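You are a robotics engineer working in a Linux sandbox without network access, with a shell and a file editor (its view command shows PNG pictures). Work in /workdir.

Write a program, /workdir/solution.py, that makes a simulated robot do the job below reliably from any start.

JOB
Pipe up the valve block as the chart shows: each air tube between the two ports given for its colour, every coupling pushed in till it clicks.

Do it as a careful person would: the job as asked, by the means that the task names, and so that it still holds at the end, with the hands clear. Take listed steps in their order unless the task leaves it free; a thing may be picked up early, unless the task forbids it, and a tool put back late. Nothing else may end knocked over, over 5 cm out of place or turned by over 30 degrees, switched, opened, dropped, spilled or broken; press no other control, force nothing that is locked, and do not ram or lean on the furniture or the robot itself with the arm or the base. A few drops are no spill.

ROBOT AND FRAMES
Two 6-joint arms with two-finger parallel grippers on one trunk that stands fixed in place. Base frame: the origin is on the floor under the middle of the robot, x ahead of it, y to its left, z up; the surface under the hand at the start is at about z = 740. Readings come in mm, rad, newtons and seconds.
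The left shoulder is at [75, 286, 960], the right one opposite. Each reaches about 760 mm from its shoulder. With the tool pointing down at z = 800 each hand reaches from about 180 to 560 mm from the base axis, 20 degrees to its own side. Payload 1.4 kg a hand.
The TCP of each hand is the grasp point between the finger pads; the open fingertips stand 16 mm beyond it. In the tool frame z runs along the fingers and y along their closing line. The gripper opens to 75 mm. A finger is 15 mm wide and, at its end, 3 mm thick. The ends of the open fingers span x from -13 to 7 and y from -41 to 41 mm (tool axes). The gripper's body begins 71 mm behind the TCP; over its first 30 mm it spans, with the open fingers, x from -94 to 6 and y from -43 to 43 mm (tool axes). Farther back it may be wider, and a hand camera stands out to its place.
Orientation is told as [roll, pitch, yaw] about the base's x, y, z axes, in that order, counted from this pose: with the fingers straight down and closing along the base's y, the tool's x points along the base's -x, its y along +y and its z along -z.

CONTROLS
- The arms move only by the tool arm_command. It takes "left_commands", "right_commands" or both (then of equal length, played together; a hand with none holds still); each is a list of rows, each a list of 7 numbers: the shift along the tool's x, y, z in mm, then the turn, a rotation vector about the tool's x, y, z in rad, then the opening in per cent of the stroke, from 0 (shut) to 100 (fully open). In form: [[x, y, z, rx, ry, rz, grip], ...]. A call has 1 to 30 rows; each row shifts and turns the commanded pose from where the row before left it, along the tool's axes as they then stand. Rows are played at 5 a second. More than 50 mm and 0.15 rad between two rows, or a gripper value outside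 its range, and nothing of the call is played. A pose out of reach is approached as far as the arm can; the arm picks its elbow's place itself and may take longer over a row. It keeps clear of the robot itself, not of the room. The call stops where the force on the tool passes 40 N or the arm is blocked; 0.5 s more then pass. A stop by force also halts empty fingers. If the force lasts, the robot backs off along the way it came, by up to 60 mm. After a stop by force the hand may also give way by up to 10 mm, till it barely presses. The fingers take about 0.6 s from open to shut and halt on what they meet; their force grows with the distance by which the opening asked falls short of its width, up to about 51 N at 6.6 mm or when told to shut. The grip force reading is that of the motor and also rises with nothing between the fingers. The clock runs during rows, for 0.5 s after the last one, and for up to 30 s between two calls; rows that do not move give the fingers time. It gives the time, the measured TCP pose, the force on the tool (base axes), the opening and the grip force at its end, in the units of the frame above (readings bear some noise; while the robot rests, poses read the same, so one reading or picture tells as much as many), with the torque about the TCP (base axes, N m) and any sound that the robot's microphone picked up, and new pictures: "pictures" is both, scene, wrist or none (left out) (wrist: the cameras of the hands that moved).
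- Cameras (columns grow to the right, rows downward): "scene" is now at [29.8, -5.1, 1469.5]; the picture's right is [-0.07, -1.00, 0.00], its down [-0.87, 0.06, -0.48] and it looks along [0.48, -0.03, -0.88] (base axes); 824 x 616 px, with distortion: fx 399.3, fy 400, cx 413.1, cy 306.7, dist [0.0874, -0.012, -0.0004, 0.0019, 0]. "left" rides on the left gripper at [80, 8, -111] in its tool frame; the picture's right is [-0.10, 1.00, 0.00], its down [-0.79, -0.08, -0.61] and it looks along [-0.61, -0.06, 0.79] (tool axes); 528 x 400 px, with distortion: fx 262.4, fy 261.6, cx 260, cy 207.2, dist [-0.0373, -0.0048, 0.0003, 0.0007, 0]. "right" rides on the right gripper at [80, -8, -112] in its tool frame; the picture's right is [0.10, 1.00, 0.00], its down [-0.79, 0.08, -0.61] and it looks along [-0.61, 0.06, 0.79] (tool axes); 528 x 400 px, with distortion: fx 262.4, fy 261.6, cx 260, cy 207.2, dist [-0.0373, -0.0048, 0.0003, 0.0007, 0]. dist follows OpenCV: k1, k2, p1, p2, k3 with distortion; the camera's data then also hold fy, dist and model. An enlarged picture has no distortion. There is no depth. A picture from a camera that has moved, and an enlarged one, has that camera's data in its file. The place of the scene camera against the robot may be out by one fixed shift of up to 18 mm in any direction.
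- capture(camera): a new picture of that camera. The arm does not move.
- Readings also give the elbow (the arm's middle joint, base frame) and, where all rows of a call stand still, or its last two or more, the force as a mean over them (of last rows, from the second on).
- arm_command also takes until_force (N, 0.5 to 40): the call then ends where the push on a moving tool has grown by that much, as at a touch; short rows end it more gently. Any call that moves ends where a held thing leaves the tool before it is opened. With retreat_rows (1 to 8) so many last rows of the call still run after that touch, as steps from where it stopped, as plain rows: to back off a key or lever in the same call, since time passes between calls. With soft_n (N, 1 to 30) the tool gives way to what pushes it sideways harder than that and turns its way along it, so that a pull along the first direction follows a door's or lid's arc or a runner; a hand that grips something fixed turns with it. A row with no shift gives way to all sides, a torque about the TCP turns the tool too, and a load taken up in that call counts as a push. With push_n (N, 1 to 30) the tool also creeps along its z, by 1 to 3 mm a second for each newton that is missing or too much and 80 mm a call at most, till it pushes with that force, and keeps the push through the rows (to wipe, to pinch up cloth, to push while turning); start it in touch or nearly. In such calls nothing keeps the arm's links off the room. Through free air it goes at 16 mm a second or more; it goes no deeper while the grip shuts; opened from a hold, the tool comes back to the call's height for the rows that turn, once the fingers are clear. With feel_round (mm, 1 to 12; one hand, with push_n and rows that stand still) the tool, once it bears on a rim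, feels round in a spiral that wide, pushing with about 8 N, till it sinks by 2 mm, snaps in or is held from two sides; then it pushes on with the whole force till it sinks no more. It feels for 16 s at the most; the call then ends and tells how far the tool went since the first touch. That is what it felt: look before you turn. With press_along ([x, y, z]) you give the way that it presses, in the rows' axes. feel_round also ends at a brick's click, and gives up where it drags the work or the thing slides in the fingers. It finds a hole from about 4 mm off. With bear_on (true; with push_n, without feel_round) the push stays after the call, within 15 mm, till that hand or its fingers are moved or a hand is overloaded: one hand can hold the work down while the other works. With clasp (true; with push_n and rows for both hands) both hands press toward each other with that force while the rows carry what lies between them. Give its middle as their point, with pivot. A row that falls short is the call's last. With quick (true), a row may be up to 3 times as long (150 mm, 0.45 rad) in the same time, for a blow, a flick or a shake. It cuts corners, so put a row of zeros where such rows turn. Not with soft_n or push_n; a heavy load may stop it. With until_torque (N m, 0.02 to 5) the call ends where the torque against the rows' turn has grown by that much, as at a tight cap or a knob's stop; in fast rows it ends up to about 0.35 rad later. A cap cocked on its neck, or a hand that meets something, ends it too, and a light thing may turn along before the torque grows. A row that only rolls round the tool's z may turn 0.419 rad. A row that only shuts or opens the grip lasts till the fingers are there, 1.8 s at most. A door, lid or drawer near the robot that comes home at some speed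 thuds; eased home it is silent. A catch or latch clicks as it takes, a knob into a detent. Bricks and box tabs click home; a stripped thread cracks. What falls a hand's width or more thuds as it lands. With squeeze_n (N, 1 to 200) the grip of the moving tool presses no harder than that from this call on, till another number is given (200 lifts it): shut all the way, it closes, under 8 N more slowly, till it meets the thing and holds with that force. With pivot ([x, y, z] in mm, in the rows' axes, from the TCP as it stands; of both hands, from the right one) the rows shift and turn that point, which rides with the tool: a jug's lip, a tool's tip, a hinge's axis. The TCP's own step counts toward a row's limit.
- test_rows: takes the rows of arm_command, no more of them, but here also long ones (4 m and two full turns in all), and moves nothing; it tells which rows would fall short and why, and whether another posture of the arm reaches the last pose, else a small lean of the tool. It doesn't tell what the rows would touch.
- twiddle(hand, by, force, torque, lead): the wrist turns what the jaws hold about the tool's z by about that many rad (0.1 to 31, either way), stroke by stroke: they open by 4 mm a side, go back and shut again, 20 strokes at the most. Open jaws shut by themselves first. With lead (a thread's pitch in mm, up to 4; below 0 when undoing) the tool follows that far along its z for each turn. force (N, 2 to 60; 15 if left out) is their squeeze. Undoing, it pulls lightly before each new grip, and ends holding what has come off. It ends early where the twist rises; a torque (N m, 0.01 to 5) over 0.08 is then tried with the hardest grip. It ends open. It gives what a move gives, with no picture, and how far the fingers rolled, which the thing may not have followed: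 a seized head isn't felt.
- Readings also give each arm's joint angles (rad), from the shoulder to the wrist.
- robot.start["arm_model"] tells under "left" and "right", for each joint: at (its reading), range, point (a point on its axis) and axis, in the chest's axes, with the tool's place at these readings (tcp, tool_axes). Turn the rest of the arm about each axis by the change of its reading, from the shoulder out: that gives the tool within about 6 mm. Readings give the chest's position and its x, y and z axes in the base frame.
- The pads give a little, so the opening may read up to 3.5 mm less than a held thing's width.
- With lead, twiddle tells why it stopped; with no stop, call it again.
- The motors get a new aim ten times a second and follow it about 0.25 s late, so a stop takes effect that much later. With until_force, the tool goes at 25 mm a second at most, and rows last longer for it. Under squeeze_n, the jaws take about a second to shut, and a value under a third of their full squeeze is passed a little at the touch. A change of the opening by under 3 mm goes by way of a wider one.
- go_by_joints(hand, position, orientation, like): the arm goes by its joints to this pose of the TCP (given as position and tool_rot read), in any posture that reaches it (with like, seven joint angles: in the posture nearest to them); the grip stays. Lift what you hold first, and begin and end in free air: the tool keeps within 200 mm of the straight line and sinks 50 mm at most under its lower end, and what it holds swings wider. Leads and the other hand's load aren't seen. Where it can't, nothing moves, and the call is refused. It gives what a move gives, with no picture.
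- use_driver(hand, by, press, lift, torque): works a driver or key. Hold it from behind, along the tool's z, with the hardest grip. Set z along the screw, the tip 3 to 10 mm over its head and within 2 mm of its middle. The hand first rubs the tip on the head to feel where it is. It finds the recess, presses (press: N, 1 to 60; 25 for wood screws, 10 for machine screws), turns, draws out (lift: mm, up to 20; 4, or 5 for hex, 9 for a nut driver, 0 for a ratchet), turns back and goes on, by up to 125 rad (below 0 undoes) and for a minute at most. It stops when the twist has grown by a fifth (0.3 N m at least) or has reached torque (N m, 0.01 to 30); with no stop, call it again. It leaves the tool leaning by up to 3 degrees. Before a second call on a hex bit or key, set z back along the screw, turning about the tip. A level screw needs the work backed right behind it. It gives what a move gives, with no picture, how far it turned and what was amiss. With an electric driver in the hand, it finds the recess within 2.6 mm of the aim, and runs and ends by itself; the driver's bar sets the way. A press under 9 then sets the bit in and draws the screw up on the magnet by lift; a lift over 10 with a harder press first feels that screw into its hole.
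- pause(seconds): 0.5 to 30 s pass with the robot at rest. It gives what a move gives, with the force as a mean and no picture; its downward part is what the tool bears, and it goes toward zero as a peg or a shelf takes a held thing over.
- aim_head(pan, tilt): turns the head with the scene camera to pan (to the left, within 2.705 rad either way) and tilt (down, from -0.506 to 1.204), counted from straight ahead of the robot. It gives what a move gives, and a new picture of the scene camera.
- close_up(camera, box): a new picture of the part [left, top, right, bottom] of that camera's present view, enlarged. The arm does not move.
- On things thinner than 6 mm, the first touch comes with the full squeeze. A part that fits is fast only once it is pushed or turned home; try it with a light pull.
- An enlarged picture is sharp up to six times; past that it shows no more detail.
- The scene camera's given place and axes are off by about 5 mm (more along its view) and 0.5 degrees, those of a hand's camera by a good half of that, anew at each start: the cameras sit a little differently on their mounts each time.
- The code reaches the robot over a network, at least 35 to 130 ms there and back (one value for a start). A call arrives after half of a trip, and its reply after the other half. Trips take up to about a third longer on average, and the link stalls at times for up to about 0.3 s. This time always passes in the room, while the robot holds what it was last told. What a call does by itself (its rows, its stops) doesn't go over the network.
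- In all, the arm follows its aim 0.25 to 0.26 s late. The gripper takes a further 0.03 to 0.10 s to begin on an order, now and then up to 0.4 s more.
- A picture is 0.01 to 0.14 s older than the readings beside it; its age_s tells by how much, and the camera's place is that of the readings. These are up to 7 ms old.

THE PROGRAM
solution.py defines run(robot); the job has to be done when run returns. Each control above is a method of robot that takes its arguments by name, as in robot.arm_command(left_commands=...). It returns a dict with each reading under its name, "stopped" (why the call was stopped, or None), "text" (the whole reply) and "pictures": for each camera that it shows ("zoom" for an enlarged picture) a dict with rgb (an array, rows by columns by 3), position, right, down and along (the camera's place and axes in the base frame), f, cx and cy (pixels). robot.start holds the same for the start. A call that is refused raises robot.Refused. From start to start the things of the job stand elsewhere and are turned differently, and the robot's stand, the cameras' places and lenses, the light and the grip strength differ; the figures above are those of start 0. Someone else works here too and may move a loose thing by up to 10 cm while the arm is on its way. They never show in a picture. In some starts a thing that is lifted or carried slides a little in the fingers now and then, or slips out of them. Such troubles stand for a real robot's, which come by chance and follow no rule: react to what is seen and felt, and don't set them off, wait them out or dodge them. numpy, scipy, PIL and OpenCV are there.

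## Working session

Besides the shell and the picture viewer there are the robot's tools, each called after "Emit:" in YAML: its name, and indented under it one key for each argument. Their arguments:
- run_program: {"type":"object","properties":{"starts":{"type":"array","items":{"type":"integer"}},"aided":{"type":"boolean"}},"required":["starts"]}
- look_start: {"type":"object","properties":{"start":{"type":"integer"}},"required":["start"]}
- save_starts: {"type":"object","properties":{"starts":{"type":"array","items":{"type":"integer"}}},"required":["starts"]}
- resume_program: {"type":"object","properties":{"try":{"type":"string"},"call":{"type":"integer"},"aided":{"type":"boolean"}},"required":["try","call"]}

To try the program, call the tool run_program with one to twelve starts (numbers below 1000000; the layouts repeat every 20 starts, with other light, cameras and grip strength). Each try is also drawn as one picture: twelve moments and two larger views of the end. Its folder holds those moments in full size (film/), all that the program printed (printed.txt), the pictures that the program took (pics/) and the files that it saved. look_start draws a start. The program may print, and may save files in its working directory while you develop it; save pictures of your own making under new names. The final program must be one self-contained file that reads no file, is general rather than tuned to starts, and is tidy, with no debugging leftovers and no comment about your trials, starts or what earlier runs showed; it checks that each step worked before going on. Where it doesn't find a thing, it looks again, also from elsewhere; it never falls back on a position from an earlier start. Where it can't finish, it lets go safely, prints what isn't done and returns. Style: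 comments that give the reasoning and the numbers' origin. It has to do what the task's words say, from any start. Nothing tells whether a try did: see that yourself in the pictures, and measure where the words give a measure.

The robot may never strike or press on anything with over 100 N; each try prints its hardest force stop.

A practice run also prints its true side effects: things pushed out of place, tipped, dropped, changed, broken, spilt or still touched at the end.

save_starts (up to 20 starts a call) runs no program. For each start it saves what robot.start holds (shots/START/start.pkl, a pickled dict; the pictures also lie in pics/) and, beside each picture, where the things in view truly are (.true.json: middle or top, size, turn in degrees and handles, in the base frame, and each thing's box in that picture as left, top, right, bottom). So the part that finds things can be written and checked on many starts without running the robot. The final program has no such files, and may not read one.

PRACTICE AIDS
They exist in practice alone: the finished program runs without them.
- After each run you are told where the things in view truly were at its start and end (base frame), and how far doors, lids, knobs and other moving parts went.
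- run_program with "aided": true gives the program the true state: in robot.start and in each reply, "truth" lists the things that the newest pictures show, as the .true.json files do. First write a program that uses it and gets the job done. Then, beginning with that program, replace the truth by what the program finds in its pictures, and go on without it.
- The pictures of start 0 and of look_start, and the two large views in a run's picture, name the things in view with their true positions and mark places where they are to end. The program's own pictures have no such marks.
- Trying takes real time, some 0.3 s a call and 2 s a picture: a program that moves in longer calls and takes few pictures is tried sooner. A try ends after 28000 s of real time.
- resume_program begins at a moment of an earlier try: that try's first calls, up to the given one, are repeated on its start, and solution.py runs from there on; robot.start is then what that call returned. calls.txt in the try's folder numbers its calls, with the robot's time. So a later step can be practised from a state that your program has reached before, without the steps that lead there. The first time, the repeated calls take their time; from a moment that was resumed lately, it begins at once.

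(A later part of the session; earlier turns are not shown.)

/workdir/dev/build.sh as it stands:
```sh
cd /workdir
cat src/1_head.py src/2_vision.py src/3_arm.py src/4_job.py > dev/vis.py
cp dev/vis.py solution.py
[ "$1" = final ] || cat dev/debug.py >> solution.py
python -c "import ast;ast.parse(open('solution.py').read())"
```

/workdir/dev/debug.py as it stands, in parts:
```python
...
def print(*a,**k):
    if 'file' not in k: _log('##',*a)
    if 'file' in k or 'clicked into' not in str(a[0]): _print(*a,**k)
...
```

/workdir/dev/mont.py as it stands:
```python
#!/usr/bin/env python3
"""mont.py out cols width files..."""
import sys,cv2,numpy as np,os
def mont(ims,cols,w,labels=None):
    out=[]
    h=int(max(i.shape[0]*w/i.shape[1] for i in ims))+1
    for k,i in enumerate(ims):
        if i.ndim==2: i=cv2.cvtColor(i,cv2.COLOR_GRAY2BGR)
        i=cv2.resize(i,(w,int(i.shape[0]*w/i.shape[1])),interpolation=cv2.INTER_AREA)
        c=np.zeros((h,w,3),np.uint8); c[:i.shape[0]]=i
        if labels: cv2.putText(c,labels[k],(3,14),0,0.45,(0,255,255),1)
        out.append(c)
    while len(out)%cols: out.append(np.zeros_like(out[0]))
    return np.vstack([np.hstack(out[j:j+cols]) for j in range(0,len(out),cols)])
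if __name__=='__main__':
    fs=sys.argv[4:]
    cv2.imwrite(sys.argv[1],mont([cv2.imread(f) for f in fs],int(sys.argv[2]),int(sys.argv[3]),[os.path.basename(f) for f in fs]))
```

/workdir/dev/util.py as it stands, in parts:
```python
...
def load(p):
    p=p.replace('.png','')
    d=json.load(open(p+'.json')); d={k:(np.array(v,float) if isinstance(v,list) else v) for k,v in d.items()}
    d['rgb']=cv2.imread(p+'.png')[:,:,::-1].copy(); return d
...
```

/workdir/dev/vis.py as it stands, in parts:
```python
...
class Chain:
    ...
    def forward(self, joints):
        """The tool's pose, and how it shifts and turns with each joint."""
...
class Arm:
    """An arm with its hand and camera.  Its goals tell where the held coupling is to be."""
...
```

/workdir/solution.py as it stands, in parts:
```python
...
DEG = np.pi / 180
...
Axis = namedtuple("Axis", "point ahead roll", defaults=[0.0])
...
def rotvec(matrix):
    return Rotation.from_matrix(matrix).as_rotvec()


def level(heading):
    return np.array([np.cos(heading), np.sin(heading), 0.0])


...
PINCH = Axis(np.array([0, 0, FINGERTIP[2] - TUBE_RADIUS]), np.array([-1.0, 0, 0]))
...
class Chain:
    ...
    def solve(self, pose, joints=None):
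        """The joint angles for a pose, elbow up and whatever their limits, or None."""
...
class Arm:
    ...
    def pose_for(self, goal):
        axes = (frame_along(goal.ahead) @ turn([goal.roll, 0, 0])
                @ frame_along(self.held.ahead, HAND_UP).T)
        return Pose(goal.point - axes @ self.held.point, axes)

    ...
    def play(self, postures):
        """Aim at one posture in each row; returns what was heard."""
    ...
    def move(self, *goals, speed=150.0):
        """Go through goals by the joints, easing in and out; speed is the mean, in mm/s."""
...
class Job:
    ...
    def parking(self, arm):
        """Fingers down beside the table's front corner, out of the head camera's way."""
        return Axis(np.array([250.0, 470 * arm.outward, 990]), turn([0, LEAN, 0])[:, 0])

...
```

Emit:
run_program:
  starts: [10]

```text
start 10: the program ran to its end; ended at 35 s after 57 calls; force stops 3, the hardest at 40 N; side effects: none; picture: runs/018_start10/film.png
truly, at the start (base frame, mm): blue air tube middle [479.0, 356.0, 744.0]; blue coupling middle [426.0, 282.0, 747.0], turned 156.0 degrees; blue coupling middle [471.0, 261.0, 747.0], turned 156.0 degrees; black air tube middle [591.0, 481.0, 743.0]; black coupling middle [527.0, 412.0, 747.0], turned 153.0 degrees; black coupling middle [572.0, 390.0, 747.0], turned 153.0 degrees; yellow air tube middle [481.0, -337.0, 743.0]; yellow coupling middle [428.0, -259.0, 747.0], turned 19.0 degrees; yellow coupling middle [476.0, -243.0, 747.0], turned 19.0 degrees; green air tube middle [414.0, 502.0, 743.0]; green coupling middle [403.0, 408.0, 747.0], turned -171.0 degrees; green coupling middle [452.0, 416.0, 747.0], turned -171.0 degrees; red air tube middle [327.0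, -325.0, 743.0]; red coupling middle [337.0, -232.0, 747.0], turned -21.0 degrees; red coupling middle [383.0, -250.0, 747.0], turned -21.0 degrees; orange air tube middle [582.0, -338.0, 743.0]
truly, at the end (base frame, mm): blue air tube middle [479.0, 356.0, 744.0]; blue coupling middle [426.0, 282.0, 747.0], turned 156.0 degrees; blue coupling middle [471.0, 261.0, 747.0], turned 156.0 degrees; black air tube middle [591.0, 481.0, 743.0]; black coupling middle [527.0, 412.0, 747.0], turned 153.0 degrees; black coupling middle [572.0, 390.0, 747.0], turned 153.0 degrees; yellow air tube middle [481.0, -337.0, 743.0]; yellow coupling middle [428.0, -259.0, 747.0], turned 19.0 degrees; yellow coupling middle [476.0, -243.0, 747.0], turned 19.0 degrees; green air tube middle [414.0, 502.0, 743.0]; green coupling middle [403.0, 408.0, 747.0], turned -171.0 degrees; green coupling middle [452.0, 416.0, 747.0], turned -171.0 degrees; red air tube middle [327.0, -325.0, 743.0]; red coupling middle [337.0, -232.0, 747.0], turned -21.0 degrees; red coupling middle [383.0, -250.0, 747.0], turned -21.0 degrees; orange air tube middle [582.0, -338.0, 743.0]
rm stopped: stopped in row 3 (left hand): the force on the tool passed its limit at 40 N (the readings are from after the stop); the commanded pose is now the measured one
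[0.   1.05 0.4  0.6  1.5  0.  ] -> [ 0.002 -0.026  0.239 -0.033  0.003 -0.002]
[0.   1.05 1.2  0.6  1.5  0.  ] -> [-0.001 -0.005 -0.033  0.002 -0.002  0.001]
[0.  0.7 1.4 0.9 1.5 1.8] -> [-0.058  0.027  0.011 -0.066  0.17  -0.02 ]
[0.   0.7  1.4  0.9  1.5  1.95] -> [-0.058  0.024  0.011 -0.028  0.192 -0.019]
[0.  0.7 1.4 0.9 1.5 2. ] -> [-0.057  0.019  0.016 -0.023  0.196 -0.021]
[0.   0.7  1.4  0.9  1.5  2.04] -> [-0.058  0.018  0.015 -0.014  0.198 -0.019]
[0.  0.5 1.2 1.4 1.5 0. ] -> [-0.001 -0.013  0.003 -0.016  0.003  0.002]
[0.   0.5  1.2  1.48 1.5  0.  ] -> [-0.004 -0.019  0.007 -0.094  0.001 -0.002]
[0.   0.5  1.2  1.52 1.5  0.  ] -> [-0.    -0.022  0.005 -0.13   0.003  0.   ]
0 0 [300, 280, 260, 240] left hand would fall short: row 1 (row 1: the arm would meet the robot's body; short by 120.0 mm and 0.0 rad; no clear posture reaches the last pose from here)
0 -45 [260, 240] left hand would fall short: row 1 (row 1: the arm would meet the robot's body; short by 96.0 mm and 0.314 rad; no clear posture reaches the last pose from here;
120 0 [300, 280, 260, 240] left hand would fall short: row 1 (row 1: the arm would meet the robot's body; short by 110.0 mm and 0.0 rad; no clear posture reaches the last pose from here)
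120 -45 [260, 240] left hand would fall short: row 1 (row 1: the arm would meet the robot's body; short by 89.0 mm and 0.314 rad; no clear posture reaches the last pose from here;
300 0 [300, 280, 260, 240] left hand would fall short: row 1 (row 1: the arm would meet the robot's body; short by 146.0 mm and 0.0 rad; no clear posture reaches the last pose from here)
300 -45 [260, 240] left hand would fall short: row 1 (row 1: the arm would meet the robot's body; short by 119.0 mm and 0.314 rad; no clear posture reaches the last pose from here
{'stopped': None, 'text': "left hand would fall short: row 1 (row 1: the arm would meet the robot's body; short by 119.0 mm and 0.314 rad; no clear posture reaches the last pose from here; it does with the tool turned by [-0.227, -0.035, -0.122] rad about the base axes)", 'left hand would fall short': "row 1 (row 1: the arm would meet the robot's body; short by 119.0 mm and 0.314 rad; no clear posture reaches the last pose from here; it does with the tool turned by [-0.227, -0.035, -0.122] rad about the base axes)", 'pictures': {}}
```

```bash
cd /workdir; head -16 runs/018_start10/printed.txt | cut -c1-140; python - <<'E'
import sys;sys.path.insert(0,'dev')
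from util import *
import vis as S
class R: start=pickle.load(open('/workdir/shots/10/start.pkl','rb'))
a=S.Arm(R,'left')
for q in ([0,1.05,1.2,.6,1.5,0],[0,1.05,.64,.6,1.5,0],[0,1.05,.4,.6,1.5,0],[0,.7,1.4,.9,1.5,1.8],[0,.5,1.2,1.48,1.5,0]): print(q,a.chain.forward(np.array(q))[0].position)
print(R.start['arm_model']['left']['range'],R.start['arm_model']['left']['at'])
E
python dev/mont.py /tmp/a.png 3 520 $(ls runs/018_start10/film/*.png | sed -n '5,10p')
```

```text
[0.   1.05 1.2  0.6  1.5  0.  ] -> [-0.017 -0.04  -0.015  0.022  0.046 -0.011]
[0.   1.05 0.9  0.6  1.5  0.  ] -> [-0.002 -0.02   0.02  -0.015 -0.003 -0.002]
[0.   1.05 0.8  0.6  1.5  0.  ] -> [-0.001 -0.016  0.016 -0.008  0.002 -0.   ]
[0.   1.05 0.7  0.6  1.5  0.  ] -> [ 0.001 -0.006  0.012 -0.006 -0.002  0.003]
[0.   1.05 0.65 0.6  1.5  0.  ] -> [ 0.    -0.018  0.021 -0.014 -0.     0.002]
[0.   1.05 0.6  0.6  1.5  0.  ] -> [-0.    -0.009  0.024 -0.017 -0.002  0.002]
[0.   1.05 0.55 0.6  1.5  0.  ] -> [ 0.    -0.019  0.115 -0.012  0.001  0.001]
the left arm stopped: stopped in row 2 (left hand): the force on the tool passed its limit at 40 N (the readings are from after the stop); t
[0.   1.05 0.5  0.6  1.5  0.  ] -> [ 0.    -0.008  0.176 -0.011  0.005  0.002]
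the left arm stopped: stopped in row 3 (left hand): the force on the tool passed its limit at 40 N (the readings are from after the stop); t
[0.   1.05 0.45 0.6  1.5  0.  ] -> [ 0.    -0.04   0.189 -0.04  -0.    -0.001]
the left arm stopped: stopped in row 3 (left hand): the force on the tool passed its limit at 40 N (the readings are from after the stop); t
[0.   1.05 0.4  0.6  1.5  0.  ] -> [ 0.002 -0.026  0.239 -0.033  0.003 -0.002]
[0.   1.05 1.2  0.6  1.5  0.  ] -> [-0.001 -0.005 -0.033  0.002 -0.002  0.001]
[0.  0.7 1.4 0.9 1.5 1.8] -> [-0.058  0.027  0.011 -0.066  0.17  -0.02 ]
[0.   0.7  1.4  0.9  1.5  1.95] -> [-0.058  0.024  0.011 -0.028  0.192 -0.019]
[0, 1.05, 1.2, 0.6, 1.5, 0] [564.16 288.02 741.79]
[0, 1.05, 0.64, 0.6, 1.5, 0] [710.94 287.97 930.71]
[0, 1.05, 0.4, 0.6, 1.5, 0] [ 737.64  287.96 1030.84]
[0, 0.7, 1.4, 0.9, 1.5, 1.8] [535.15 245.39 857.  ]
[0, 0.5, 1.2, 1.48, 1.5, 0] [404.14 288.08 981.68]
[[-2.58309, 3.01942], [-1.53589, 2.05949], [0.0, 0.0], [0.03491, 3.05433], [-1.53589, 1.53589], [0.03491, 3.10669], [-2.05949, 2.05949]] [-0.61174, 0.07924, 0.0, 1.66871, 1.39626, 1.58092, -0.61732]
```

```bash
cd /workdir; sh dev/build.sh final; cat >> solution.py <<'E'

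def run(robot):
    np.set_printoptions(precision=3,suppress=True,linewidth=200)
    j=Job(robot)
    for a in j.arms: a.move(j.parking(a))
    a=j.arms[0]
    def go(q,n):
        q0=a.chain.solve(a.aim,a.joints);p=a.chain.forward(q)[0].position;assert p[2]>880 and p[1]>420,p
        try: a.play(np.linspace(q0,q,n+1)[1:])
        except Setback as e: print(e)
        print(q[[2,5]],a.joints-q)
    for e in (0.8,0.6,0.55,0.5,0.45,0.4,0.35,0.8): go(np.array([-.45,.95,e,0.6,1.3,0]),3 if e<.7 else 14)
    for r in (1.8,1.95,2.0,2.04): go(np.array([-.55,.5,1.4,0.9,1.5,r]),3 if r>1.9 else 16)
    a.move(Axis(np.array([400,200,900.]),level(0)))
    for y in (0,300):
      for h in (0,-25,-50,-75):
        out=[]
        for x in range(350,200,-10):
            p=a.pose_for(Axis(np.array([x,y,807.]),level(h*DEG)))
            r=robot.test_rows(left_commands=[[*((p.position-a.aim.position)@a.aim.axes),*rotvec(a.aim.axes.T@p.axes),30]])
            if 'fall short' in r['text']: break
        print(y,h,x,end='; ')
    for z in (747,860,900,950):
        for x in range(380,200,-10):
            p=a.pose_for(Axis(np.array([x,150,z]),level(0)))
            r=robot.test_rows(left_commands=[[*((p.position-a.aim.position)@a.aim.axes),*rotvec(a.aim.axes.T@p.axes),30]])
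            if 'fall short' in r['text']: break
        print('z',z,x,end='; ')
    a.held=PINCH
    for x in range(350,150,-10):
        p=a.pose_for(Axis(np.array([x,250,770.]),level(65*DEG)))
        r=robot.test_rows(left_commands=[[*((p.position-a.aim.position)@a.aim.axes),*rotvec(a.aim.axes.T@p.axes),30]])
        if 'fall short' in r['text']: break
    print('pinch',x,r['text'][:90])
E
```

```text
(no output)
```

Emit:
run_program:
  starts: [10]

```text
start 10: the program ran to its end; ended at 39 s after 168 calls; force stops 3, the hardest at 40 N; side effects: none; picture: runs/019_start10/film.png
truly, at the start (base frame, mm): blue air tube middle [479.0, 356.0, 744.0]; blue coupling middle [426.0, 282.0, 747.0], turned 156.0 degrees; blue coupling middle [471.0, 261.0, 747.0], turned 156.0 degrees; black air tube middle [591.0, 481.0, 743.0]; black coupling middle [527.0, 412.0, 747.0], turned 153.0 degrees; black coupling middle [572.0, 390.0, 747.0], turned 153.0 degrees; yellow air tube middle [481.0, -337.0, 743.0]; yellow coupling middle [428.0, -259.0, 747.0], turned 19.0 degrees; yellow coupling middle [476.0, -243.0, 747.0], turned 19.0 degrees; green air tube middle [414.0, 502.0, 743.0]; green coupling middle [403.0, 408.0, 747.0], turned -171.0 degrees; green coupling middle [452.0, 416.0, 747.0], turned -171.0 degrees; red air tube middle [327.0, -325.0, 743.0]; red coupling middle [337.0, -232.0, 747.0], turned -21.0 degrees; red coupling middle [383.0, -250.0, 747.0], turned -21.0 degrees; orange air tube middle [582.0, -338.0, 743.0]
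truly, at the end (base frame, mm): blue air tube middle [479.0, 356.0, 744.0]; blue coupling middle [426.0, 282.0, 747.0], turned 156.0 degrees; blue coupling middle [471.0, 261.0, 747.0], turned 156.0 degrees; black air tube middle [591.0, 481.0, 743.0]; black coupling middle [527.0, 412.0, 747.0], turned 153.0 degrees; black coupling middle [572.0, 390.0, 747.0], turned 153.0 degrees; yellow air tube middle [481.0, -337.0, 743.0]; yellow coupling middle [428.0, -259.0, 747.0], turned 19.0 degrees; yellow coupling middle [476.0, -243.0, 747.0], turned 19.0 degrees; green air tube middle [414.0, 502.0, 743.0]; green coupling middle [403.0, 408.0, 747.0], turned -171.0 degrees; green coupling middle [452.0, 416.0, 747.0], turned -171.0 degrees; red air tube middle [327.0, -325.0, 743.0]; red coupling middle [337.0, -232.0, 747.0], turned -21.0 degrees; red coupling middle [383.0, -250.0, 747.0], turned -21.0 degrees; orange air tube middle [582.0, -338.0, 743.0]
[0.8 0. ] [-0.002 -0.     0.021 -0.009  0.002 -0.001]
[0.6 0. ] [-0.004 -0.033  0.043 -0.025 -0.003 -0.003]
[0.55 0.  ] [-0.002 -0.008  0.019 -0.012  0.002  0.001]
[0.5 0. ] [ 0.    -0.015  0.092 -0.017  0.001  0.004]
the left arm stopped: stopped in row 2 (left hand): the force on the tool passed its limit at 40 N (the readings are from after the stop); the commanded pose is now the measured one
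[0.45 0.  ] [-0.    -0.007  0.153  0.     0.003  0.001]
the left arm stopped: stopped in row 3 (left hand): the force on the tool passed its limit at 40 N (the readings are from after the stop); the commanded pose is now the measured one
[0.4 0. ] [ 0.001 -0.025  0.184 -0.027  0.004  0.002]
the left arm stopped: stopped in row 3 (left hand): the force on the tool passed its limit at 40 N (the readings are from after the stop); the commanded pose is now the measured one
[0.35 0.  ] [ 0.002 -0.034  0.216 -0.008  0.002  0.   ]
[0.8 0. ] [ 0.002 -0.01  -0.036 -0.022 -0.     0.001]
[1.4 1.8] [ 0.002 -0.019  0.002 -0.044 -0.012  0.005]
[1.4  1.95] [ 0.001 -0.022 -0.001 -0.04  -0.009  0.001]
[1.4 2. ] [ 0.001 -0.023  0.007 -0.044 -0.008 -0.004]
[1.4  2.04] [ 0.004 -0.022  0.002 -0.045 -0.009 -0.   ]
0 0 310; 0 -25 290; 0 -50 250; 0 -75 220; 300 0 310; 300 -25 290; 300 -50 250; 300 -75 220; z 747 300; z 860 210; z 900 210; z 950 210; pinch 200 left hand would fall short: row 1 (row 1: the arm would meet the robot's body; short by 12
```

```bash
cd /workdir && ls && ls dev runs 2>/dev/null | head -80 && wc -l src/*.py && cat dev/build.sh && cat src/1_head.py
```

```text
dev
pics
runs
shots
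solution.py
src
start0
dev:
base0.py
build.sh
camerr.py
debug.py
job_hang.py
mont.py
ov.py
sub.py
t1.py
t2.py
util.py
vis.py

runs:
003_start1
004_start1
005_start1
006_start1
007_start1
008_start1
009_start0
009_start10
009_start11
009_start13
009_start15
009_start18
009_start2
009_start5
009_start7
009_start9
010_start1
011_start1
012_start1
013_start1
014_start1
014_start2
015_start0
016_start10
016_start3
017_start10
018_start10
019_start10
  143 src/1_head.py
  425 src/2_vision.py
  307 src/3_arm.py
  413 src/4_job.py
 1288 total
cd /workdir
cat src/1_head.py src/2_vision.py src/3_arm.py src/4_job.py > dev/vis.py
cp dev/vis.py solution.py
[ "$1" = final ] || cat dev/debug.py >> solution.py
python -c "import ast;ast.parse(open('solution.py').read())"
"""Pipe up the valve block as its chart shows.

The head camera finds the ports, reads the chart and finds the loose couplings.
A hand takes a coupling from above, leaning back so that its camera looks along
it, and steers the pin into the port by what that camera sees of both.  The
first end of a tube is carried so high that the other hangs clear of everything;
that one is laid on a free spot and fetched next.  A coupling counts as plugged
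once it has clicked and stands a light pull.

Lengths are in mm, angles in rad, forces in N.  The sizes of the parts were
measured in close-ups.  "World" is the base frame as the head camera sees it.
"""
from collections import namedtuple
from itertools import combinations, product

import cv2
import numpy as np
from scipy.optimize import least_squares
from scipy.sparse.csgraph import dijkstra
from scipy.spatial import cKDTree
from scipy.spatial.transform import Rotation

DEG = np.pi / 180
UP = np.array([0.0, 0.0, 1.0])
TABLE_Z = 740.0

# The block: twelve ports in a level row on its upright front, each in a brass hexagon.
PORT_NAMES = "ABC123456DEF"
PORT_LEFT = np.array([220, 182, 136, 95, 57, 19, -19, -57, -95, -136, -182, -220.0])
PORT_Z = TABLE_Z + 41
HEXAGON_FLATS = (5.0, 6.9)  # from the port's middle to the brass ring's inner and outer flats
# Boxes (low corner, high corner) from the middle of the row, as (into the block, left, up):
# the bodies, and the valves and knobs that stand on them.
BLOCK_BOXES = (((0, -241, -41), (50, 241, 34)), ((20, -232, 34), (48, 232, 58)),
               ((22, -150, 58), (48, 150, 80)))
# The chart draws the row at a smaller scale.  It is 420 by 300 and leans back by 30
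# degrees; its boxes count from the middle of its row of dots.
CHART_SCALE = 0.82
CHART_BOXES = (((-112, -217, -184), (60, 217, -130)), ((-80, -217, -130), (60, 217, -40)),
               ((-28, -217, -40), (60, 217, 85)))

# A coupling is round about its axis.  It is placed by the point of the axis where the
# fingers take it, and shaped by (distance ahead of that point, radius).
PIN_TIP = 30.0
SLEEVE = ((21.0, 6.0), (20.0, 6.95), (13.0, 6.95))  # steel
BODY = ((13.0, 6.95), (9.5, 7.2), (-4.0, 7.2), (-6.5, 6.95), (-14.0, 3.05))  # coloured
TUBE_LENGTH = 290.0
TUBE_RADIUS = 2.0
LYING_Z = TABLE_Z + 7
# Hues in degrees, once the picture is balanced so that the table is grey.
HUES = {"red": 2, "orange": 22, "yellow": 48, "green": 137, "blue": 220, "black": None}

# A coupling's or a port's place and direction.  As a goal for a hand it also tells how far
# the hand is rolled about that direction, which is how it gains reach.
Axis = namedtuple("Axis", "point ahead roll", defaults=[0.0])
Pose = namedtuple("Pose", "position axes")


class Setback(Exception):
    """A step did not work out; the hand has to let go and the robot to look afresh."""


# ---------------------------------------------------------------- geometry

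def unit(v):
    return v / np.linalg.norm(v, axis=-1, keepdims=True)


def turn(rotvec):
    return cv2.Rodrigues(np.asarray(rotvec, float))[0]


def rotvec(matrix):
    return Rotation.from_matrix(matrix).as_rotvec()


def level(heading):
    return np.array([np.cos(heading), np.sin(heading), 0.0])


def heading_of(direction):
    return np.arctan2(direction[1], direction[0])


def frame_along(ahead, up=UP):
    """Columns: ahead, left, up."""
    left = unit(np.cross(up, ahead))
    return np.column_stack([ahead, left, np.cross(ahead, left)])


def shifted(axis, ahead=0.0, up=0.0):
    return axis._replace(point=axis.point + ahead * axis.ahead + up * UP)


def to_world(pose, points):
    return pose.position + np.asarray(points, float) @ pose.axes.T


def to_local(pose, points):
    return (points - pose.position) @ pose.axes


def spread(direction, along, across):
    """Covariance with one standard deviation along a direction and another across it."""
    outer = np.outer(direction, direction)
    return along ** 2 * outer + across ** 2 * (np.eye(3) - outer)


def rings(profile, count=36):
    """Points on a round shape, in its own (ahead, left, up) frame."""
    angles = np.arange(count) * 2 * np.pi / count
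    return np.array([(ahead, radius * np.sin(a), radius * np.cos(a))
                     for ahead, radius in profile for a in angles])


class Fixture:
    """The block or the chart: a row of twelve marks, and boxes to keep out of."""

    def __init__(self, middle, heading, boxes):
        self.middle = np.array(middle, float)
        self.frame = frame_along(level(heading))
        self.inward, self.left = self.frame[:, 0], self.frame[:, 1]
        self.boxes = [np.array(box, float) for box in boxes]

    def world(self, local):
        return self.middle + np.asarray(local, float) @ self.frame.T

    def local(self, world):
        return (world - self.middle) @ self.frame

    def port(self, index):
        return self.middle + np.multiply.outer(PORT_LEFT[index], self.left)

    def corners(self):
        return [self.world([(x, y, z) for x in box[:, 0] for y in box[:, 1] for z in box[:, 2]])
                for box in self.boxes]

    def clearance(self, points, more_boxes=()):
        local = self.local(points)
        return min(np.linalg.norm(local - np.clip(local, *box), axis=1).min()
                   for box in [*self.boxes, *more_boxes])
```

```bash
cd /workdir && cat src/2_vision.py
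```

```text
# ---------------------------------------------------------------- pictures

def camera_pose(picture):
    axes = np.column_stack([picture["right"], picture["down"], picture["along"]])
    return Pose(np.array(picture["position"], float), turn(rotvec(axes)))


def ramp(values, zero, one):
    return np.clip((values - zero) / (one - zero), 0, 1)


class View:
    """A close-up (these have no distortion) with its camera's pose in the world."""

    def __init__(self, picture, origin, axes):
        self.origin, self.axes = origin, axes
        self.focal = picture["f"]
        self.centre = np.array([picture["cx"], picture["cy"]])
        # The light, pale part of any picture is table, block or chart.  Dividing by it
        # takes out exposure and colour cast.
        rgb = cv2.GaussianBlur(picture["rgb"].astype(np.float32), (0, 0), 0.8)
        sample = rgb[::4, ::4].reshape(-1, 3)
        pale = sample.min(axis=1)
        self.rgb = rgb / np.maximum(np.median(sample[pale >= np.percentile(pale, 60)], axis=0), 1)
        self.hue, self.saturation, self.value = cv2.split(cv2.cvtColor(self.rgb, cv2.COLOR_RGB2HSV))

    def project(self, points):
        seen = (points - self.origin) @ self.axes
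        return seen[..., :2] / np.maximum(seen[..., 2:], 1) * self.focal + self.centre

    def rays(self, pixels):
        flat = (pixels - self.centre) / self.focal
        return unit(np.concatenate([flat, np.ones_like(flat[..., :1])], axis=-1) @ self.axes.T)

    def scale(self, point):
        """Pixels to the mm at a point."""
        return self.focal / np.linalg.norm(point - self.origin)

    def cover(self, solids):
        """A map that is 1 where convex solids, given by their corners, are seen."""
        mask = np.zeros(self.value.shape, np.float32)
        for solid in solids:
            pixels = np.round(self.project(solid)).astype(np.int32)
            cv2.fillConvexPoly(mask, cv2.convexHull(pixels), 1)
        return mask

    def likeness(self, colour):
        """How much each pixel looks like a tube of this colour, from 0 to 1."""
        if HUES[colour] is None:
            return ramp(self.value, 0.5, 0.33) * ramp(self.saturation, 0.55, 0.4)
        # Red, orange, yellow, brass and wood are neighbours; green and blue stand alone.
        width, paleness = (12, 0.3) if HUES[colour] < 60 else (35, 0.12)
        off = np.abs((self.hue - HUES[colour] + 180) % 360 - 180)
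        return ramp(off, width, 0.65 * width) * ramp(self.saturation, paleness, paleness + 0.2)

    def tint(self, colour):
        """How much of a tube's colour each pixel holds; this mixes evenly across an edge."""
        if HUES[colour] is None:
            return -self.value
        return self.rgb @ np.cos((HUES[colour] - np.array([0, 120, 240])) * DEG).astype(np.float32)

    def brass(self):
        """How much redder than blue each pixel is: about 0 on steel, 0.25 on brass."""
        return (self.rgb[..., 0] - self.rgb[..., 2]) / (self.rgb.sum(axis=2) + 0.3)


def sample(image, pixels, outside=0.0):
    pixels = pixels.astype(np.float32)
    return cv2.remap(image, pixels[..., 0], pixels[..., 1], cv2.INTER_LINEAR, borderValue=outside)


class Camera:
    """One of the cameras, with its lens."""

    def __init__(self, robot, name):
        picture = robot.start["pictures"].get(name) or robot.capture(camera=name)["pictures"][name]
        self.robot, self.name, self.first_picture = robot, name, picture
        self.size = np.array(picture["rgb"].shape[1::-1])
        self.lens = np.array([[picture["f"], 0, picture["cx"]],
                              [0, picture.get("fy", picture["f"]), picture["cy"]], [0, 0, 1]])
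        self.distortion = np.array(picture.get("dist", np.zeros(5)), float)

    def look(self, pose, points, margin):
        """A close-up, from the camera's pose, of points with a margin (mm) round them."""
        seen = to_local(pose, np.atleast_2d(points))
        # Beyond the picture's corners the lens model folds back on itself.
        flat = np.clip(seen / np.maximum(seen[:, 2:], 1), -1.5, 1.5)
        pixels = cv2.projectPoints(flat, np.zeros(3), np.zeros(3), self.lens,
                                   self.distortion)[0][:, 0]
        extent = np.ptp(pixels, axis=0) + 2 * margin * self.lens[0, 0] / seen[:, 2].mean()
        half = self.size * np.clip((extent / self.size).max(), 1 / 6, 0.95) / 2
        middle = np.clip((pixels.min(axis=0) + pixels.max(axis=0)) / 2, half, self.size - half)
        box = [int(round(edge)) for edge in (*(middle - half), *(middle + half))]
        picture = self.robot.close_up(camera=self.name, box=box)["pictures"]["zoom"]
        return View(picture, *pose)


# ---------------------------------------------------------------- rows of twelve

def blobs(mask, smallest, largest):
    """The middles of the compact patches whose width in pixels lies within the limits."""
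    _, _, stats, middles = cv2.connectedComponentsWithStats(mask.astype(np.uint8))
    width, height = stats[1:, cv2.CC_STAT_WIDTH], stats[1:, cv2.CC_STAT_HEIGHT]
    return middles[1:][(width >= smallest) & (width <= largest) & (height <= 1.7 * width)
                       & (height >= 0.3 * width)]


def match_row(pixels, leftward, least):
    """Pick out of stray marks the row that is spaced like the ports: {port index: pixel}.

    The uneven spacing tells which mark is which port even where some are hidden.
    """
    lines = set()
    for a, b in combinations(range(len(pixels)), 2):
        span = pixels[b] - pixels[a]
        off = np.abs((pixels - pixels[a]) @ unit(np.array([-span[1], span[0]])))
        on_line = np.flatnonzero(off < 1 + 0.006 * np.linalg.norm(span))
        if len(on_line) >= least:
            lines.add(tuple(on_line))
    triples = PORT_LEFT[list(combinations(range(12), 3))]
    best, best_score = {}, 0
    for line in sorted(lines, key=len, reverse=True)[:12]:
        marks = pixels[list(line)]
        marks = marks[np.argsort(-marks @ leftward)]
        along = (marks - marks[0]) @ unit(marks[-1] - marks[0])
        middle = len(marks) // 2
        for anchors in ((0, middle, -1), (1, middle - 1, -2), (2, middle, -1), (0, middle - 1, -3)):
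            # Three marks fix the perspective along the row: along = (a y + b) / (c y + 1).
            at = np.broadcast_to(along[list(anchors)], triples.shape)
            system = np.stack([triples, np.ones_like(triples), -at * triples], axis=-1)
            a, b, c = (np.linalg.pinv(system) @ at[..., None]).transpose(1, 0, 2)
            expected = (a * PORT_LEFT + b) / np.maximum(c * PORT_LEFT + 1, 0.1)
            miss = np.abs(expected[..., None] - along) / np.abs(a[..., None])
            scores = np.clip(1 - (miss.min(axis=2) / 3) ** 2, 0, 1).sum(axis=1)
            pick = scores.argmax()
            if scores[pick] > best_score:
                best_score = scores[pick]
                best = {i: marks[m.argmin()] for i, m in enumerate(miss[pick]) if m.min() < 3}
    return best if len(best) >= least else {}


def find_port_row(view, near, leftward, least):
    scale = view.scale(near)
    brass = cv2.GaussianBlur(view.brass(), (0, 0), scale)
    # The polished front mirrors coloured things; only what is as small as a port counts.
    brass = cv2.morphologyEx(brass, cv2.MORPH_TOPHAT, np.ones((1, int(24 * scale))))
    leftward = unit(view.project(near + leftward) - view.project(near))
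    rows = [match_row(blobs(brass > bar, 9 * scale, 21 * scale), leftward, least)
            for bar in (0.06, 0.04, 0.025)]
    return max(rows, key=len)


def place_row(view, row, near, scale):
    """The middle and the heading of a level row; its known length gives the distance."""
    indices, pixels = list(row), np.array(list(row.values()))

    def misses(x):
        marks = x[:3] + np.outer(scale * PORT_LEFT[indices], level(x[3] + np.pi / 2))
        return (view.project(marks) - pixels).ravel()

    x = least_squares(misses, [*near, 0], loss="soft_l1", f_scale=0.5, x_scale=[1, 1, 1, 0.005]).x
    return x[:3], x[3]


def find_chart_row(view, near):
    """The chart's dots: black, and thicker than any of its lines and most strokes of type."""
    scale = view.scale(near)
    depth = cv2.distanceTransform((view.value < 0.55).astype(np.uint8), cv2.DIST_L2, 5)
    leftward = np.array([-1.0, 0.0])
    for radius in (4.5, 4.0, 5.0, 3.5):
        core = cv2.dilate((depth > radius * scale).astype(np.uint8), np.ones((5, 5)))
        row = match_row(blobs(core, 5, 5 + 10 * scale), leftward, 12)
        if row:
            return row
    return {}


def read_chart(view, row):
    """{colour: its two ports}, from the line that hangs from each dot; empty if unclear.

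    The chart draws the ports in the order in which they stand on the block.
    """
    maps = {colour: view.likeness(colour) for colour in HUES}
    right = (row[11] - row[0]) / np.ptp(PORT_LEFT)
    down = np.array([-right[1], right[0]])
    patch = np.array([[x * right + y * down for x in range(-9, 10)] for y in range(15, 27)])
    wanted = {}
    for index in range(12):
        # A line crosses every row of the patch; the thin frame round the dots only one or two.
        widths = {colour: np.median(sample(image, row[index] + patch).sum(axis=1))
                  for colour, image in maps.items()}
        colour = max(widths, key=widths.get)
        if widths[colour] > 1.5:
            wanted.setdefault(colour, []).append(index)
    complete = len(wanted) == len(HUES) and all(len(ports) == 2 for ports in wanted.values())
    return wanted if complete else {}


# ---------------------------------------------------------------- fitting outlines

def fit_outline(view, place, outline, sigma, start, scale, reach):
    """Move a model till its outline lies on the picture's edges.

    place(x, points) puts model points into the view's frame; x has the prior 0 +- sigma.
    outline(x) gives the model points to use, their normals in the picture and a function
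    that rates edges along these.  The search narrows from reach (mm) to a pixel or two.
    Returns x and, for each point, whether it ended on an edge.
    """
    x, sigma = np.array(start, float), np.array(sigma, float)
    finest = max(1.2, 0.22 * scale)
    for width in (*np.geomspace(max(reach * scale, finest), finest, 6), finest, finest):
        points, normals, rate = outline(x)
        if len(points) < 8:
            return x, np.zeros(1, bool)
        pixels = view.project(place(x, points))
        steps = np.arange(-np.ceil(2 * width) - 4, np.ceil(2 * width) + 4.1, 0.5)
        strength = rate(pixels[:, None] + steps[:, None] * normals[:, None])
        peaks = (strength >= np.roll(strength, 1, 1)) & (strength >= np.roll(strength, -1, 1))
        best = (peaks * strength * np.exp(-0.5 * (steps / width) ** 2)).argmax(axis=1)
        offsets = steps[best]
        trust = np.minimum(strength[np.arange(len(best)), best], 1) * (np.abs(offsets) < 2 * width)
        slopes = np.column_stack([
            ((view.project(place(x + 0.01 * nudge, points)) - pixels) * normals).sum(axis=1) * 100
            for nudge in np.diag(sigma)])
        change = np.zeros(len(x))
        for _ in range(4):
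            # Neighbouring points err together, so each counts as less exact than it looks.
            weights = trust / (1 + ((offsets - slopes @ change) / (0.6 * width)) ** 2) / width ** 2
            change = np.linalg.solve((slopes.T * weights) @ slopes + np.eye(len(x)),
                                     (slopes.T * weights) @ offsets - x / sigma)
        x += change * sigma
    return x, (trust > 0.4) & (np.abs(offsets - slopes @ change) < 1.2 * finest)


def rise(profiles, pixels):
    """The change of profiles (two samples to the pixel) over so many pixels either way."""
    return np.roll(profiles, -2 * pixels, axis=1) - np.roll(profiles, 2 * pixels, axis=1)


def normals_of(tangents, outward):
    normals = unit(np.column_stack([-tangents[:, 1], tangents[:, 0]]) + 1e-9)
    return normals * np.where((normals * outward).sum(axis=1) < 0, -1, 1)[:, None]


def fit_coupling(view, colour, guess, up, sigma, hidden=None, starts=((0,) * 5,)):
    """Refine a coupling's axis; returns it and the share of its edges that is seen.

    sigma: how far it may be from the guess, as (ahead, left, up, pitch, yaw).
    """
    frame = frame_along(guess.ahead, up)
    shell = rings(SLEEVE + BODY)
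    tint = view.tint(colour)
    eye = (view.origin - guess.point) @ frame
    angles = np.arctan2(eye[1], eye[2]) + np.linspace(-1.0, 1.0, 16)
    # Two edges cross it: the seam of sleeve and body, and the rim of the cone at its rear.
    # That rim shows only from low behind, where the body's top glints and the cone is dark.
    arcs = [np.column_stack([np.full(16, ahead), radius * np.sin(angles), radius * np.cos(angles)])
            for ahead, radius in ((BODY[0], BODY[3]) if unit(eye)[0] < -0.9 else (BODY[0],))]

    def place(x, points):
        return guess.point + (x[:3] + points @ turn([0, x[3], x[4]]).T) @ frame.T

    def outline(x):
        pixels = view.project(place(x, shell))
        hull = cv2.convexHull(pixels.astype(np.float32), returnPoints=False)[:, 0]
        hull = np.append(hull, hull[0])
        sides = np.diff(pixels[hull], axis=0)
        run = np.append(0, np.cumsum(np.linalg.norm(sides, axis=1)))
        even = (np.arange(90) + 0.5) / 90 * run[-1]
        points = np.column_stack([np.interp(even, run, shell[hull, k]) for k in range(3)])
        normals = normals_of(sides[np.searchsorted(run, even) - 1],
                             view.project(place(x, points)) - pixels.mean(axis=0))
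        kinds = np.where(points[:, 0] > BODY[0][0], "steel", "body")
        for arc, kind in zip(arcs, ("seam", "rim")):
            pixels = view.project(place(x, arc))
            forward = view.project(place(x, arc + [1, 0, 0])) - pixels
            points, kinds = np.vstack([points, arc]), np.append(kinds, [kind] * len(arc))
            normals = np.vstack([normals, normals_of(np.gradient(pixels, axis=0), forward)])
        seen = points[:, 0] > BODY[3][0] - 0.5  # the cone is hollow, and the tube hides its end
        if hidden is not None:
            # The underside of the body's rear end is nearer to the camera than the fingers.
            seen &= ((sample(hidden, view.project(place(x, points))[None], 1.0)[0] == 0)
                     | ((points[:, 0] < -4) & (points[:, 2] < -1)))
        kinds = kinds[seen, None]

        def rate(profiles):
            value = sample(view.value, profiles)
            brighter = rise(value, 1) / (value + 0.2)
            paler = -rise(sample(tint, profiles), 1) / (value + 0.2)
            edge = np.select([kinds == "steel", kinds == "rim", kinds == "seam"],
                             [np.abs(brighter) - paler.clip(0) * (HUES[colour] is not None),
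                              brighter, paler + 0.3 * np.abs(brighter)], paler + 0.3 * brighter)
            return np.sqrt(edge.clip(0) / 0.15) * (np.roll(value, -5, axis=1) > 0)

        return points[seen], normals[seen], rate

    fits = [fit_outline(view, place, outline, sigma, start, view.scale(guess.point), 1.5)
            for start in starts]
    x, on_edge = max(fits, key=lambda fit: fit[1].mean() - 0.02 * np.sum((fit[0] / sigma) ** 2))
    point, ahead = place(x, np.array([[0.0, 0, 0], [1, 0, 0]]))
    return Axis(point, ahead - point, guess.roll), on_edge.mean()


def hexagon_edges():
    """Points on both edges of a port's brass ring, and the ways out of the brass there."""
    points, outward = [], []
    for flat, way in zip(HEXAGON_FLATS, (-1, 1)):
        for angle in np.arange(6) * np.pi / 3:
            normal = np.array([0, np.cos(angle), np.sin(angle)])
            for along in np.linspace(-0.45, 0.45, 6):
                points.append(flat * (normal + along * np.cross([1, 0, 0], normal)))
                outward.append(way * normal)
    return np.array(points), np.array(outward)


def fit_ports(view, guesses, frame, hidden):
    """Refine where ports are that stand within 10 mm of the guesses, all shifted alike.

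    Returns, for each, its middle and the share of its edges that is seen.
    """
    edges, outward = hexagon_edges()
    brass = view.brass()

    # First the common shift, by brass inside the edges and none outside.
    shifts = np.mgrid[0:1, -10:10.1:0.5, -10:10.1:0.5].reshape(3, -1).T
    votes = np.zeros(len(shifts))
    for guess in guesses:
        inner, outer = (view.project(guess + (shifts[:, None] + edges + way * outward) @ frame.T)
                        for way in (-0.9, 0.9))
        seen = sample(hidden, inner, 1.0) + sample(hidden, outer, 1.0) == 0
        votes += (np.clip(sample(brass, inner) - sample(brass, outer), -0.1, 0.1) * seen).sum(1)

    def fit(guess):
        def place(x, points):
            return guess + (x + points) @ frame.T

        def rate(profiles):
            return np.sqrt(np.maximum(-rise(sample(brass, profiles), 1), 0) / 0.08)

        def outline(x):
            pixels = view.project(place(x, edges))
            normals = normals_of(view.project(place(x, edges + np.cross([1, 0, 0], outward)))
                                 - pixels, view.project(place(x, edges + outward)) - pixels)
            seen = sample(hidden, pixels[None], 1.0)[0] == 0
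            return edges[seen], normals[seen], rate

        x, on_edge = fit_outline(view, place, outline, (6, 3, 3), np.zeros(3),
                                 view.scale(guess), 1.0)
        return place(x, np.zeros(3)), on_edge.sum() / len(edges)

    return [fit(guess + frame @ shifts[votes.argmax()]) for guess in guesses]


# ---------------------------------------------------------------- couplings on the table

def table_grid(low, high, height):
    """World points, 1 mm apart; rows run along x, columns along y."""
    x, y = np.meshgrid(np.arange(low[0], high[0]), np.arange(low[1], high[1]), indexing="ij")
    return np.stack([x, y, np.full(x.shape, height)], axis=-1).astype(float)


def coupling_pattern(heading, sight):
    """A matched filter for a lying coupling, as a camera looking along sight maps it."""
    def shadow(profile):
        points = rings(profile, 12) @ frame_along(level(heading)).T
        flat = points[:, :2] - np.outer(points[:, 2], sight[:2] / sight[2])
        mask = np.zeros((81, 81), np.uint8)
        corners = np.round((flat[:, ::-1] + 40) * 16).astype(np.int32)
        return cv2.fillConvexPoly(mask, cv2.convexHull(corners), 1, shift=4)

    body = shadow([(ahead, radius - 1) for ahead, radius in BODY])
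    tube = shadow(((-14, 1), (-27, 1))) & ~body
    beside = shadow(((19, 12), (-24, 12))) & ~shadow([(ahead, radius + 1) for ahead, radius in BODY])
    beside &= ~shadow(((-14, 3), (-30, 5)))
    return (0.8 * body / body.sum() + 0.2 * tube / max(tube.sum(), 1)
            - 1.0 * beside / beside.sum()).astype(np.float32)


def spot_couplings(view, colour, low, high, headings, hidden, count):
    """The likeliest places of lying couplings within a rectangle of the table, best first."""
    grid = table_grid(np.asarray(low) - 30, np.asarray(high) + 30, LYING_Z)
    plan = sample(view.likeness(colour) * (1 - hidden), view.project(grid))
    # Only where the colour is wider than a tube is the filter worth trying.
    width = cv2.blur(plan, (11, 11))[30:-30, 30:-30]
    padded = cv2.copyMakeBorder(plan, 25, 25, 25, 25, cv2.BORDER_CONSTANT)
    width *= cv2.blur(plan, (61, 61))[30:-30, 30:-30] < 0.7
    found = []
    while width.max() > 0.55 and len(found) < 60:
        row, column = np.unravel_index(width.argmax(), width.shape)
        width[max(row - 14, 0):row + 15, max(column - 14, 0):column + 15] = 0
        middle = grid[row + 30, column + 30]
        patch = padded[row:row + 111, column:column + 111]
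        scores = np.array([cv2.matchTemplate(patch, coupling_pattern(heading, middle - view.origin),
                                             cv2.TM_CCORR) for heading in headings])
        best, dx, dy = np.unravel_index(scores.argmax(), scores.shape)
        found.append((scores.max(), Axis(middle + [dx - 15, dy - 15, 0], level(headings[best]))))
    spots = []
    for score, axis in sorted(found, key=lambda item: -item[0]):
        if score > 0.3 and all(np.linalg.norm(axis.point - other.point) > 12 for _, other in spots):
            spots.append((score, axis))
    return spots[:count]


def tube_points(view, colour, low, high, hidden):
    """Where a colour lies within a rectangle of the table, as points 2 mm apart."""
    grid = table_grid(low, high, TABLE_Z + TUBE_RADIUS)[::2, ::2]
    return grid[sample(view.likeness(colour) * (1 - hidden), view.project(grid)) > 0.4]


def lengths_along(points, ends):
    """How far along the tube each of its points is from the nearest of some ends."""
    tree = cKDTree(np.vstack([ends, points]))
    # Steps of 20 mm bridge a coupling lying across, but not the two legs of the tube's bend.
    steps = tree.sparse_distance_matrix(tree, 20, output_type="coo_matrix")
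    return dijkstra(steps, indices=range(len(ends)), min_only=True)[len(ends):]


def tube_axis(points, near):
    """The tube's middle line where it is nearest to a place."""
    nearest = points[np.linalg.norm(points - near, axis=1).argmin()]
    distances = np.linalg.norm(points - nearest, axis=1)
    stretch = points[distances < 16]
    along = np.linalg.svd(stretch - stretch.mean(axis=0))[2][0]
    return Axis(points[distances < 7].mean(axis=0), level(heading_of(along)))
```

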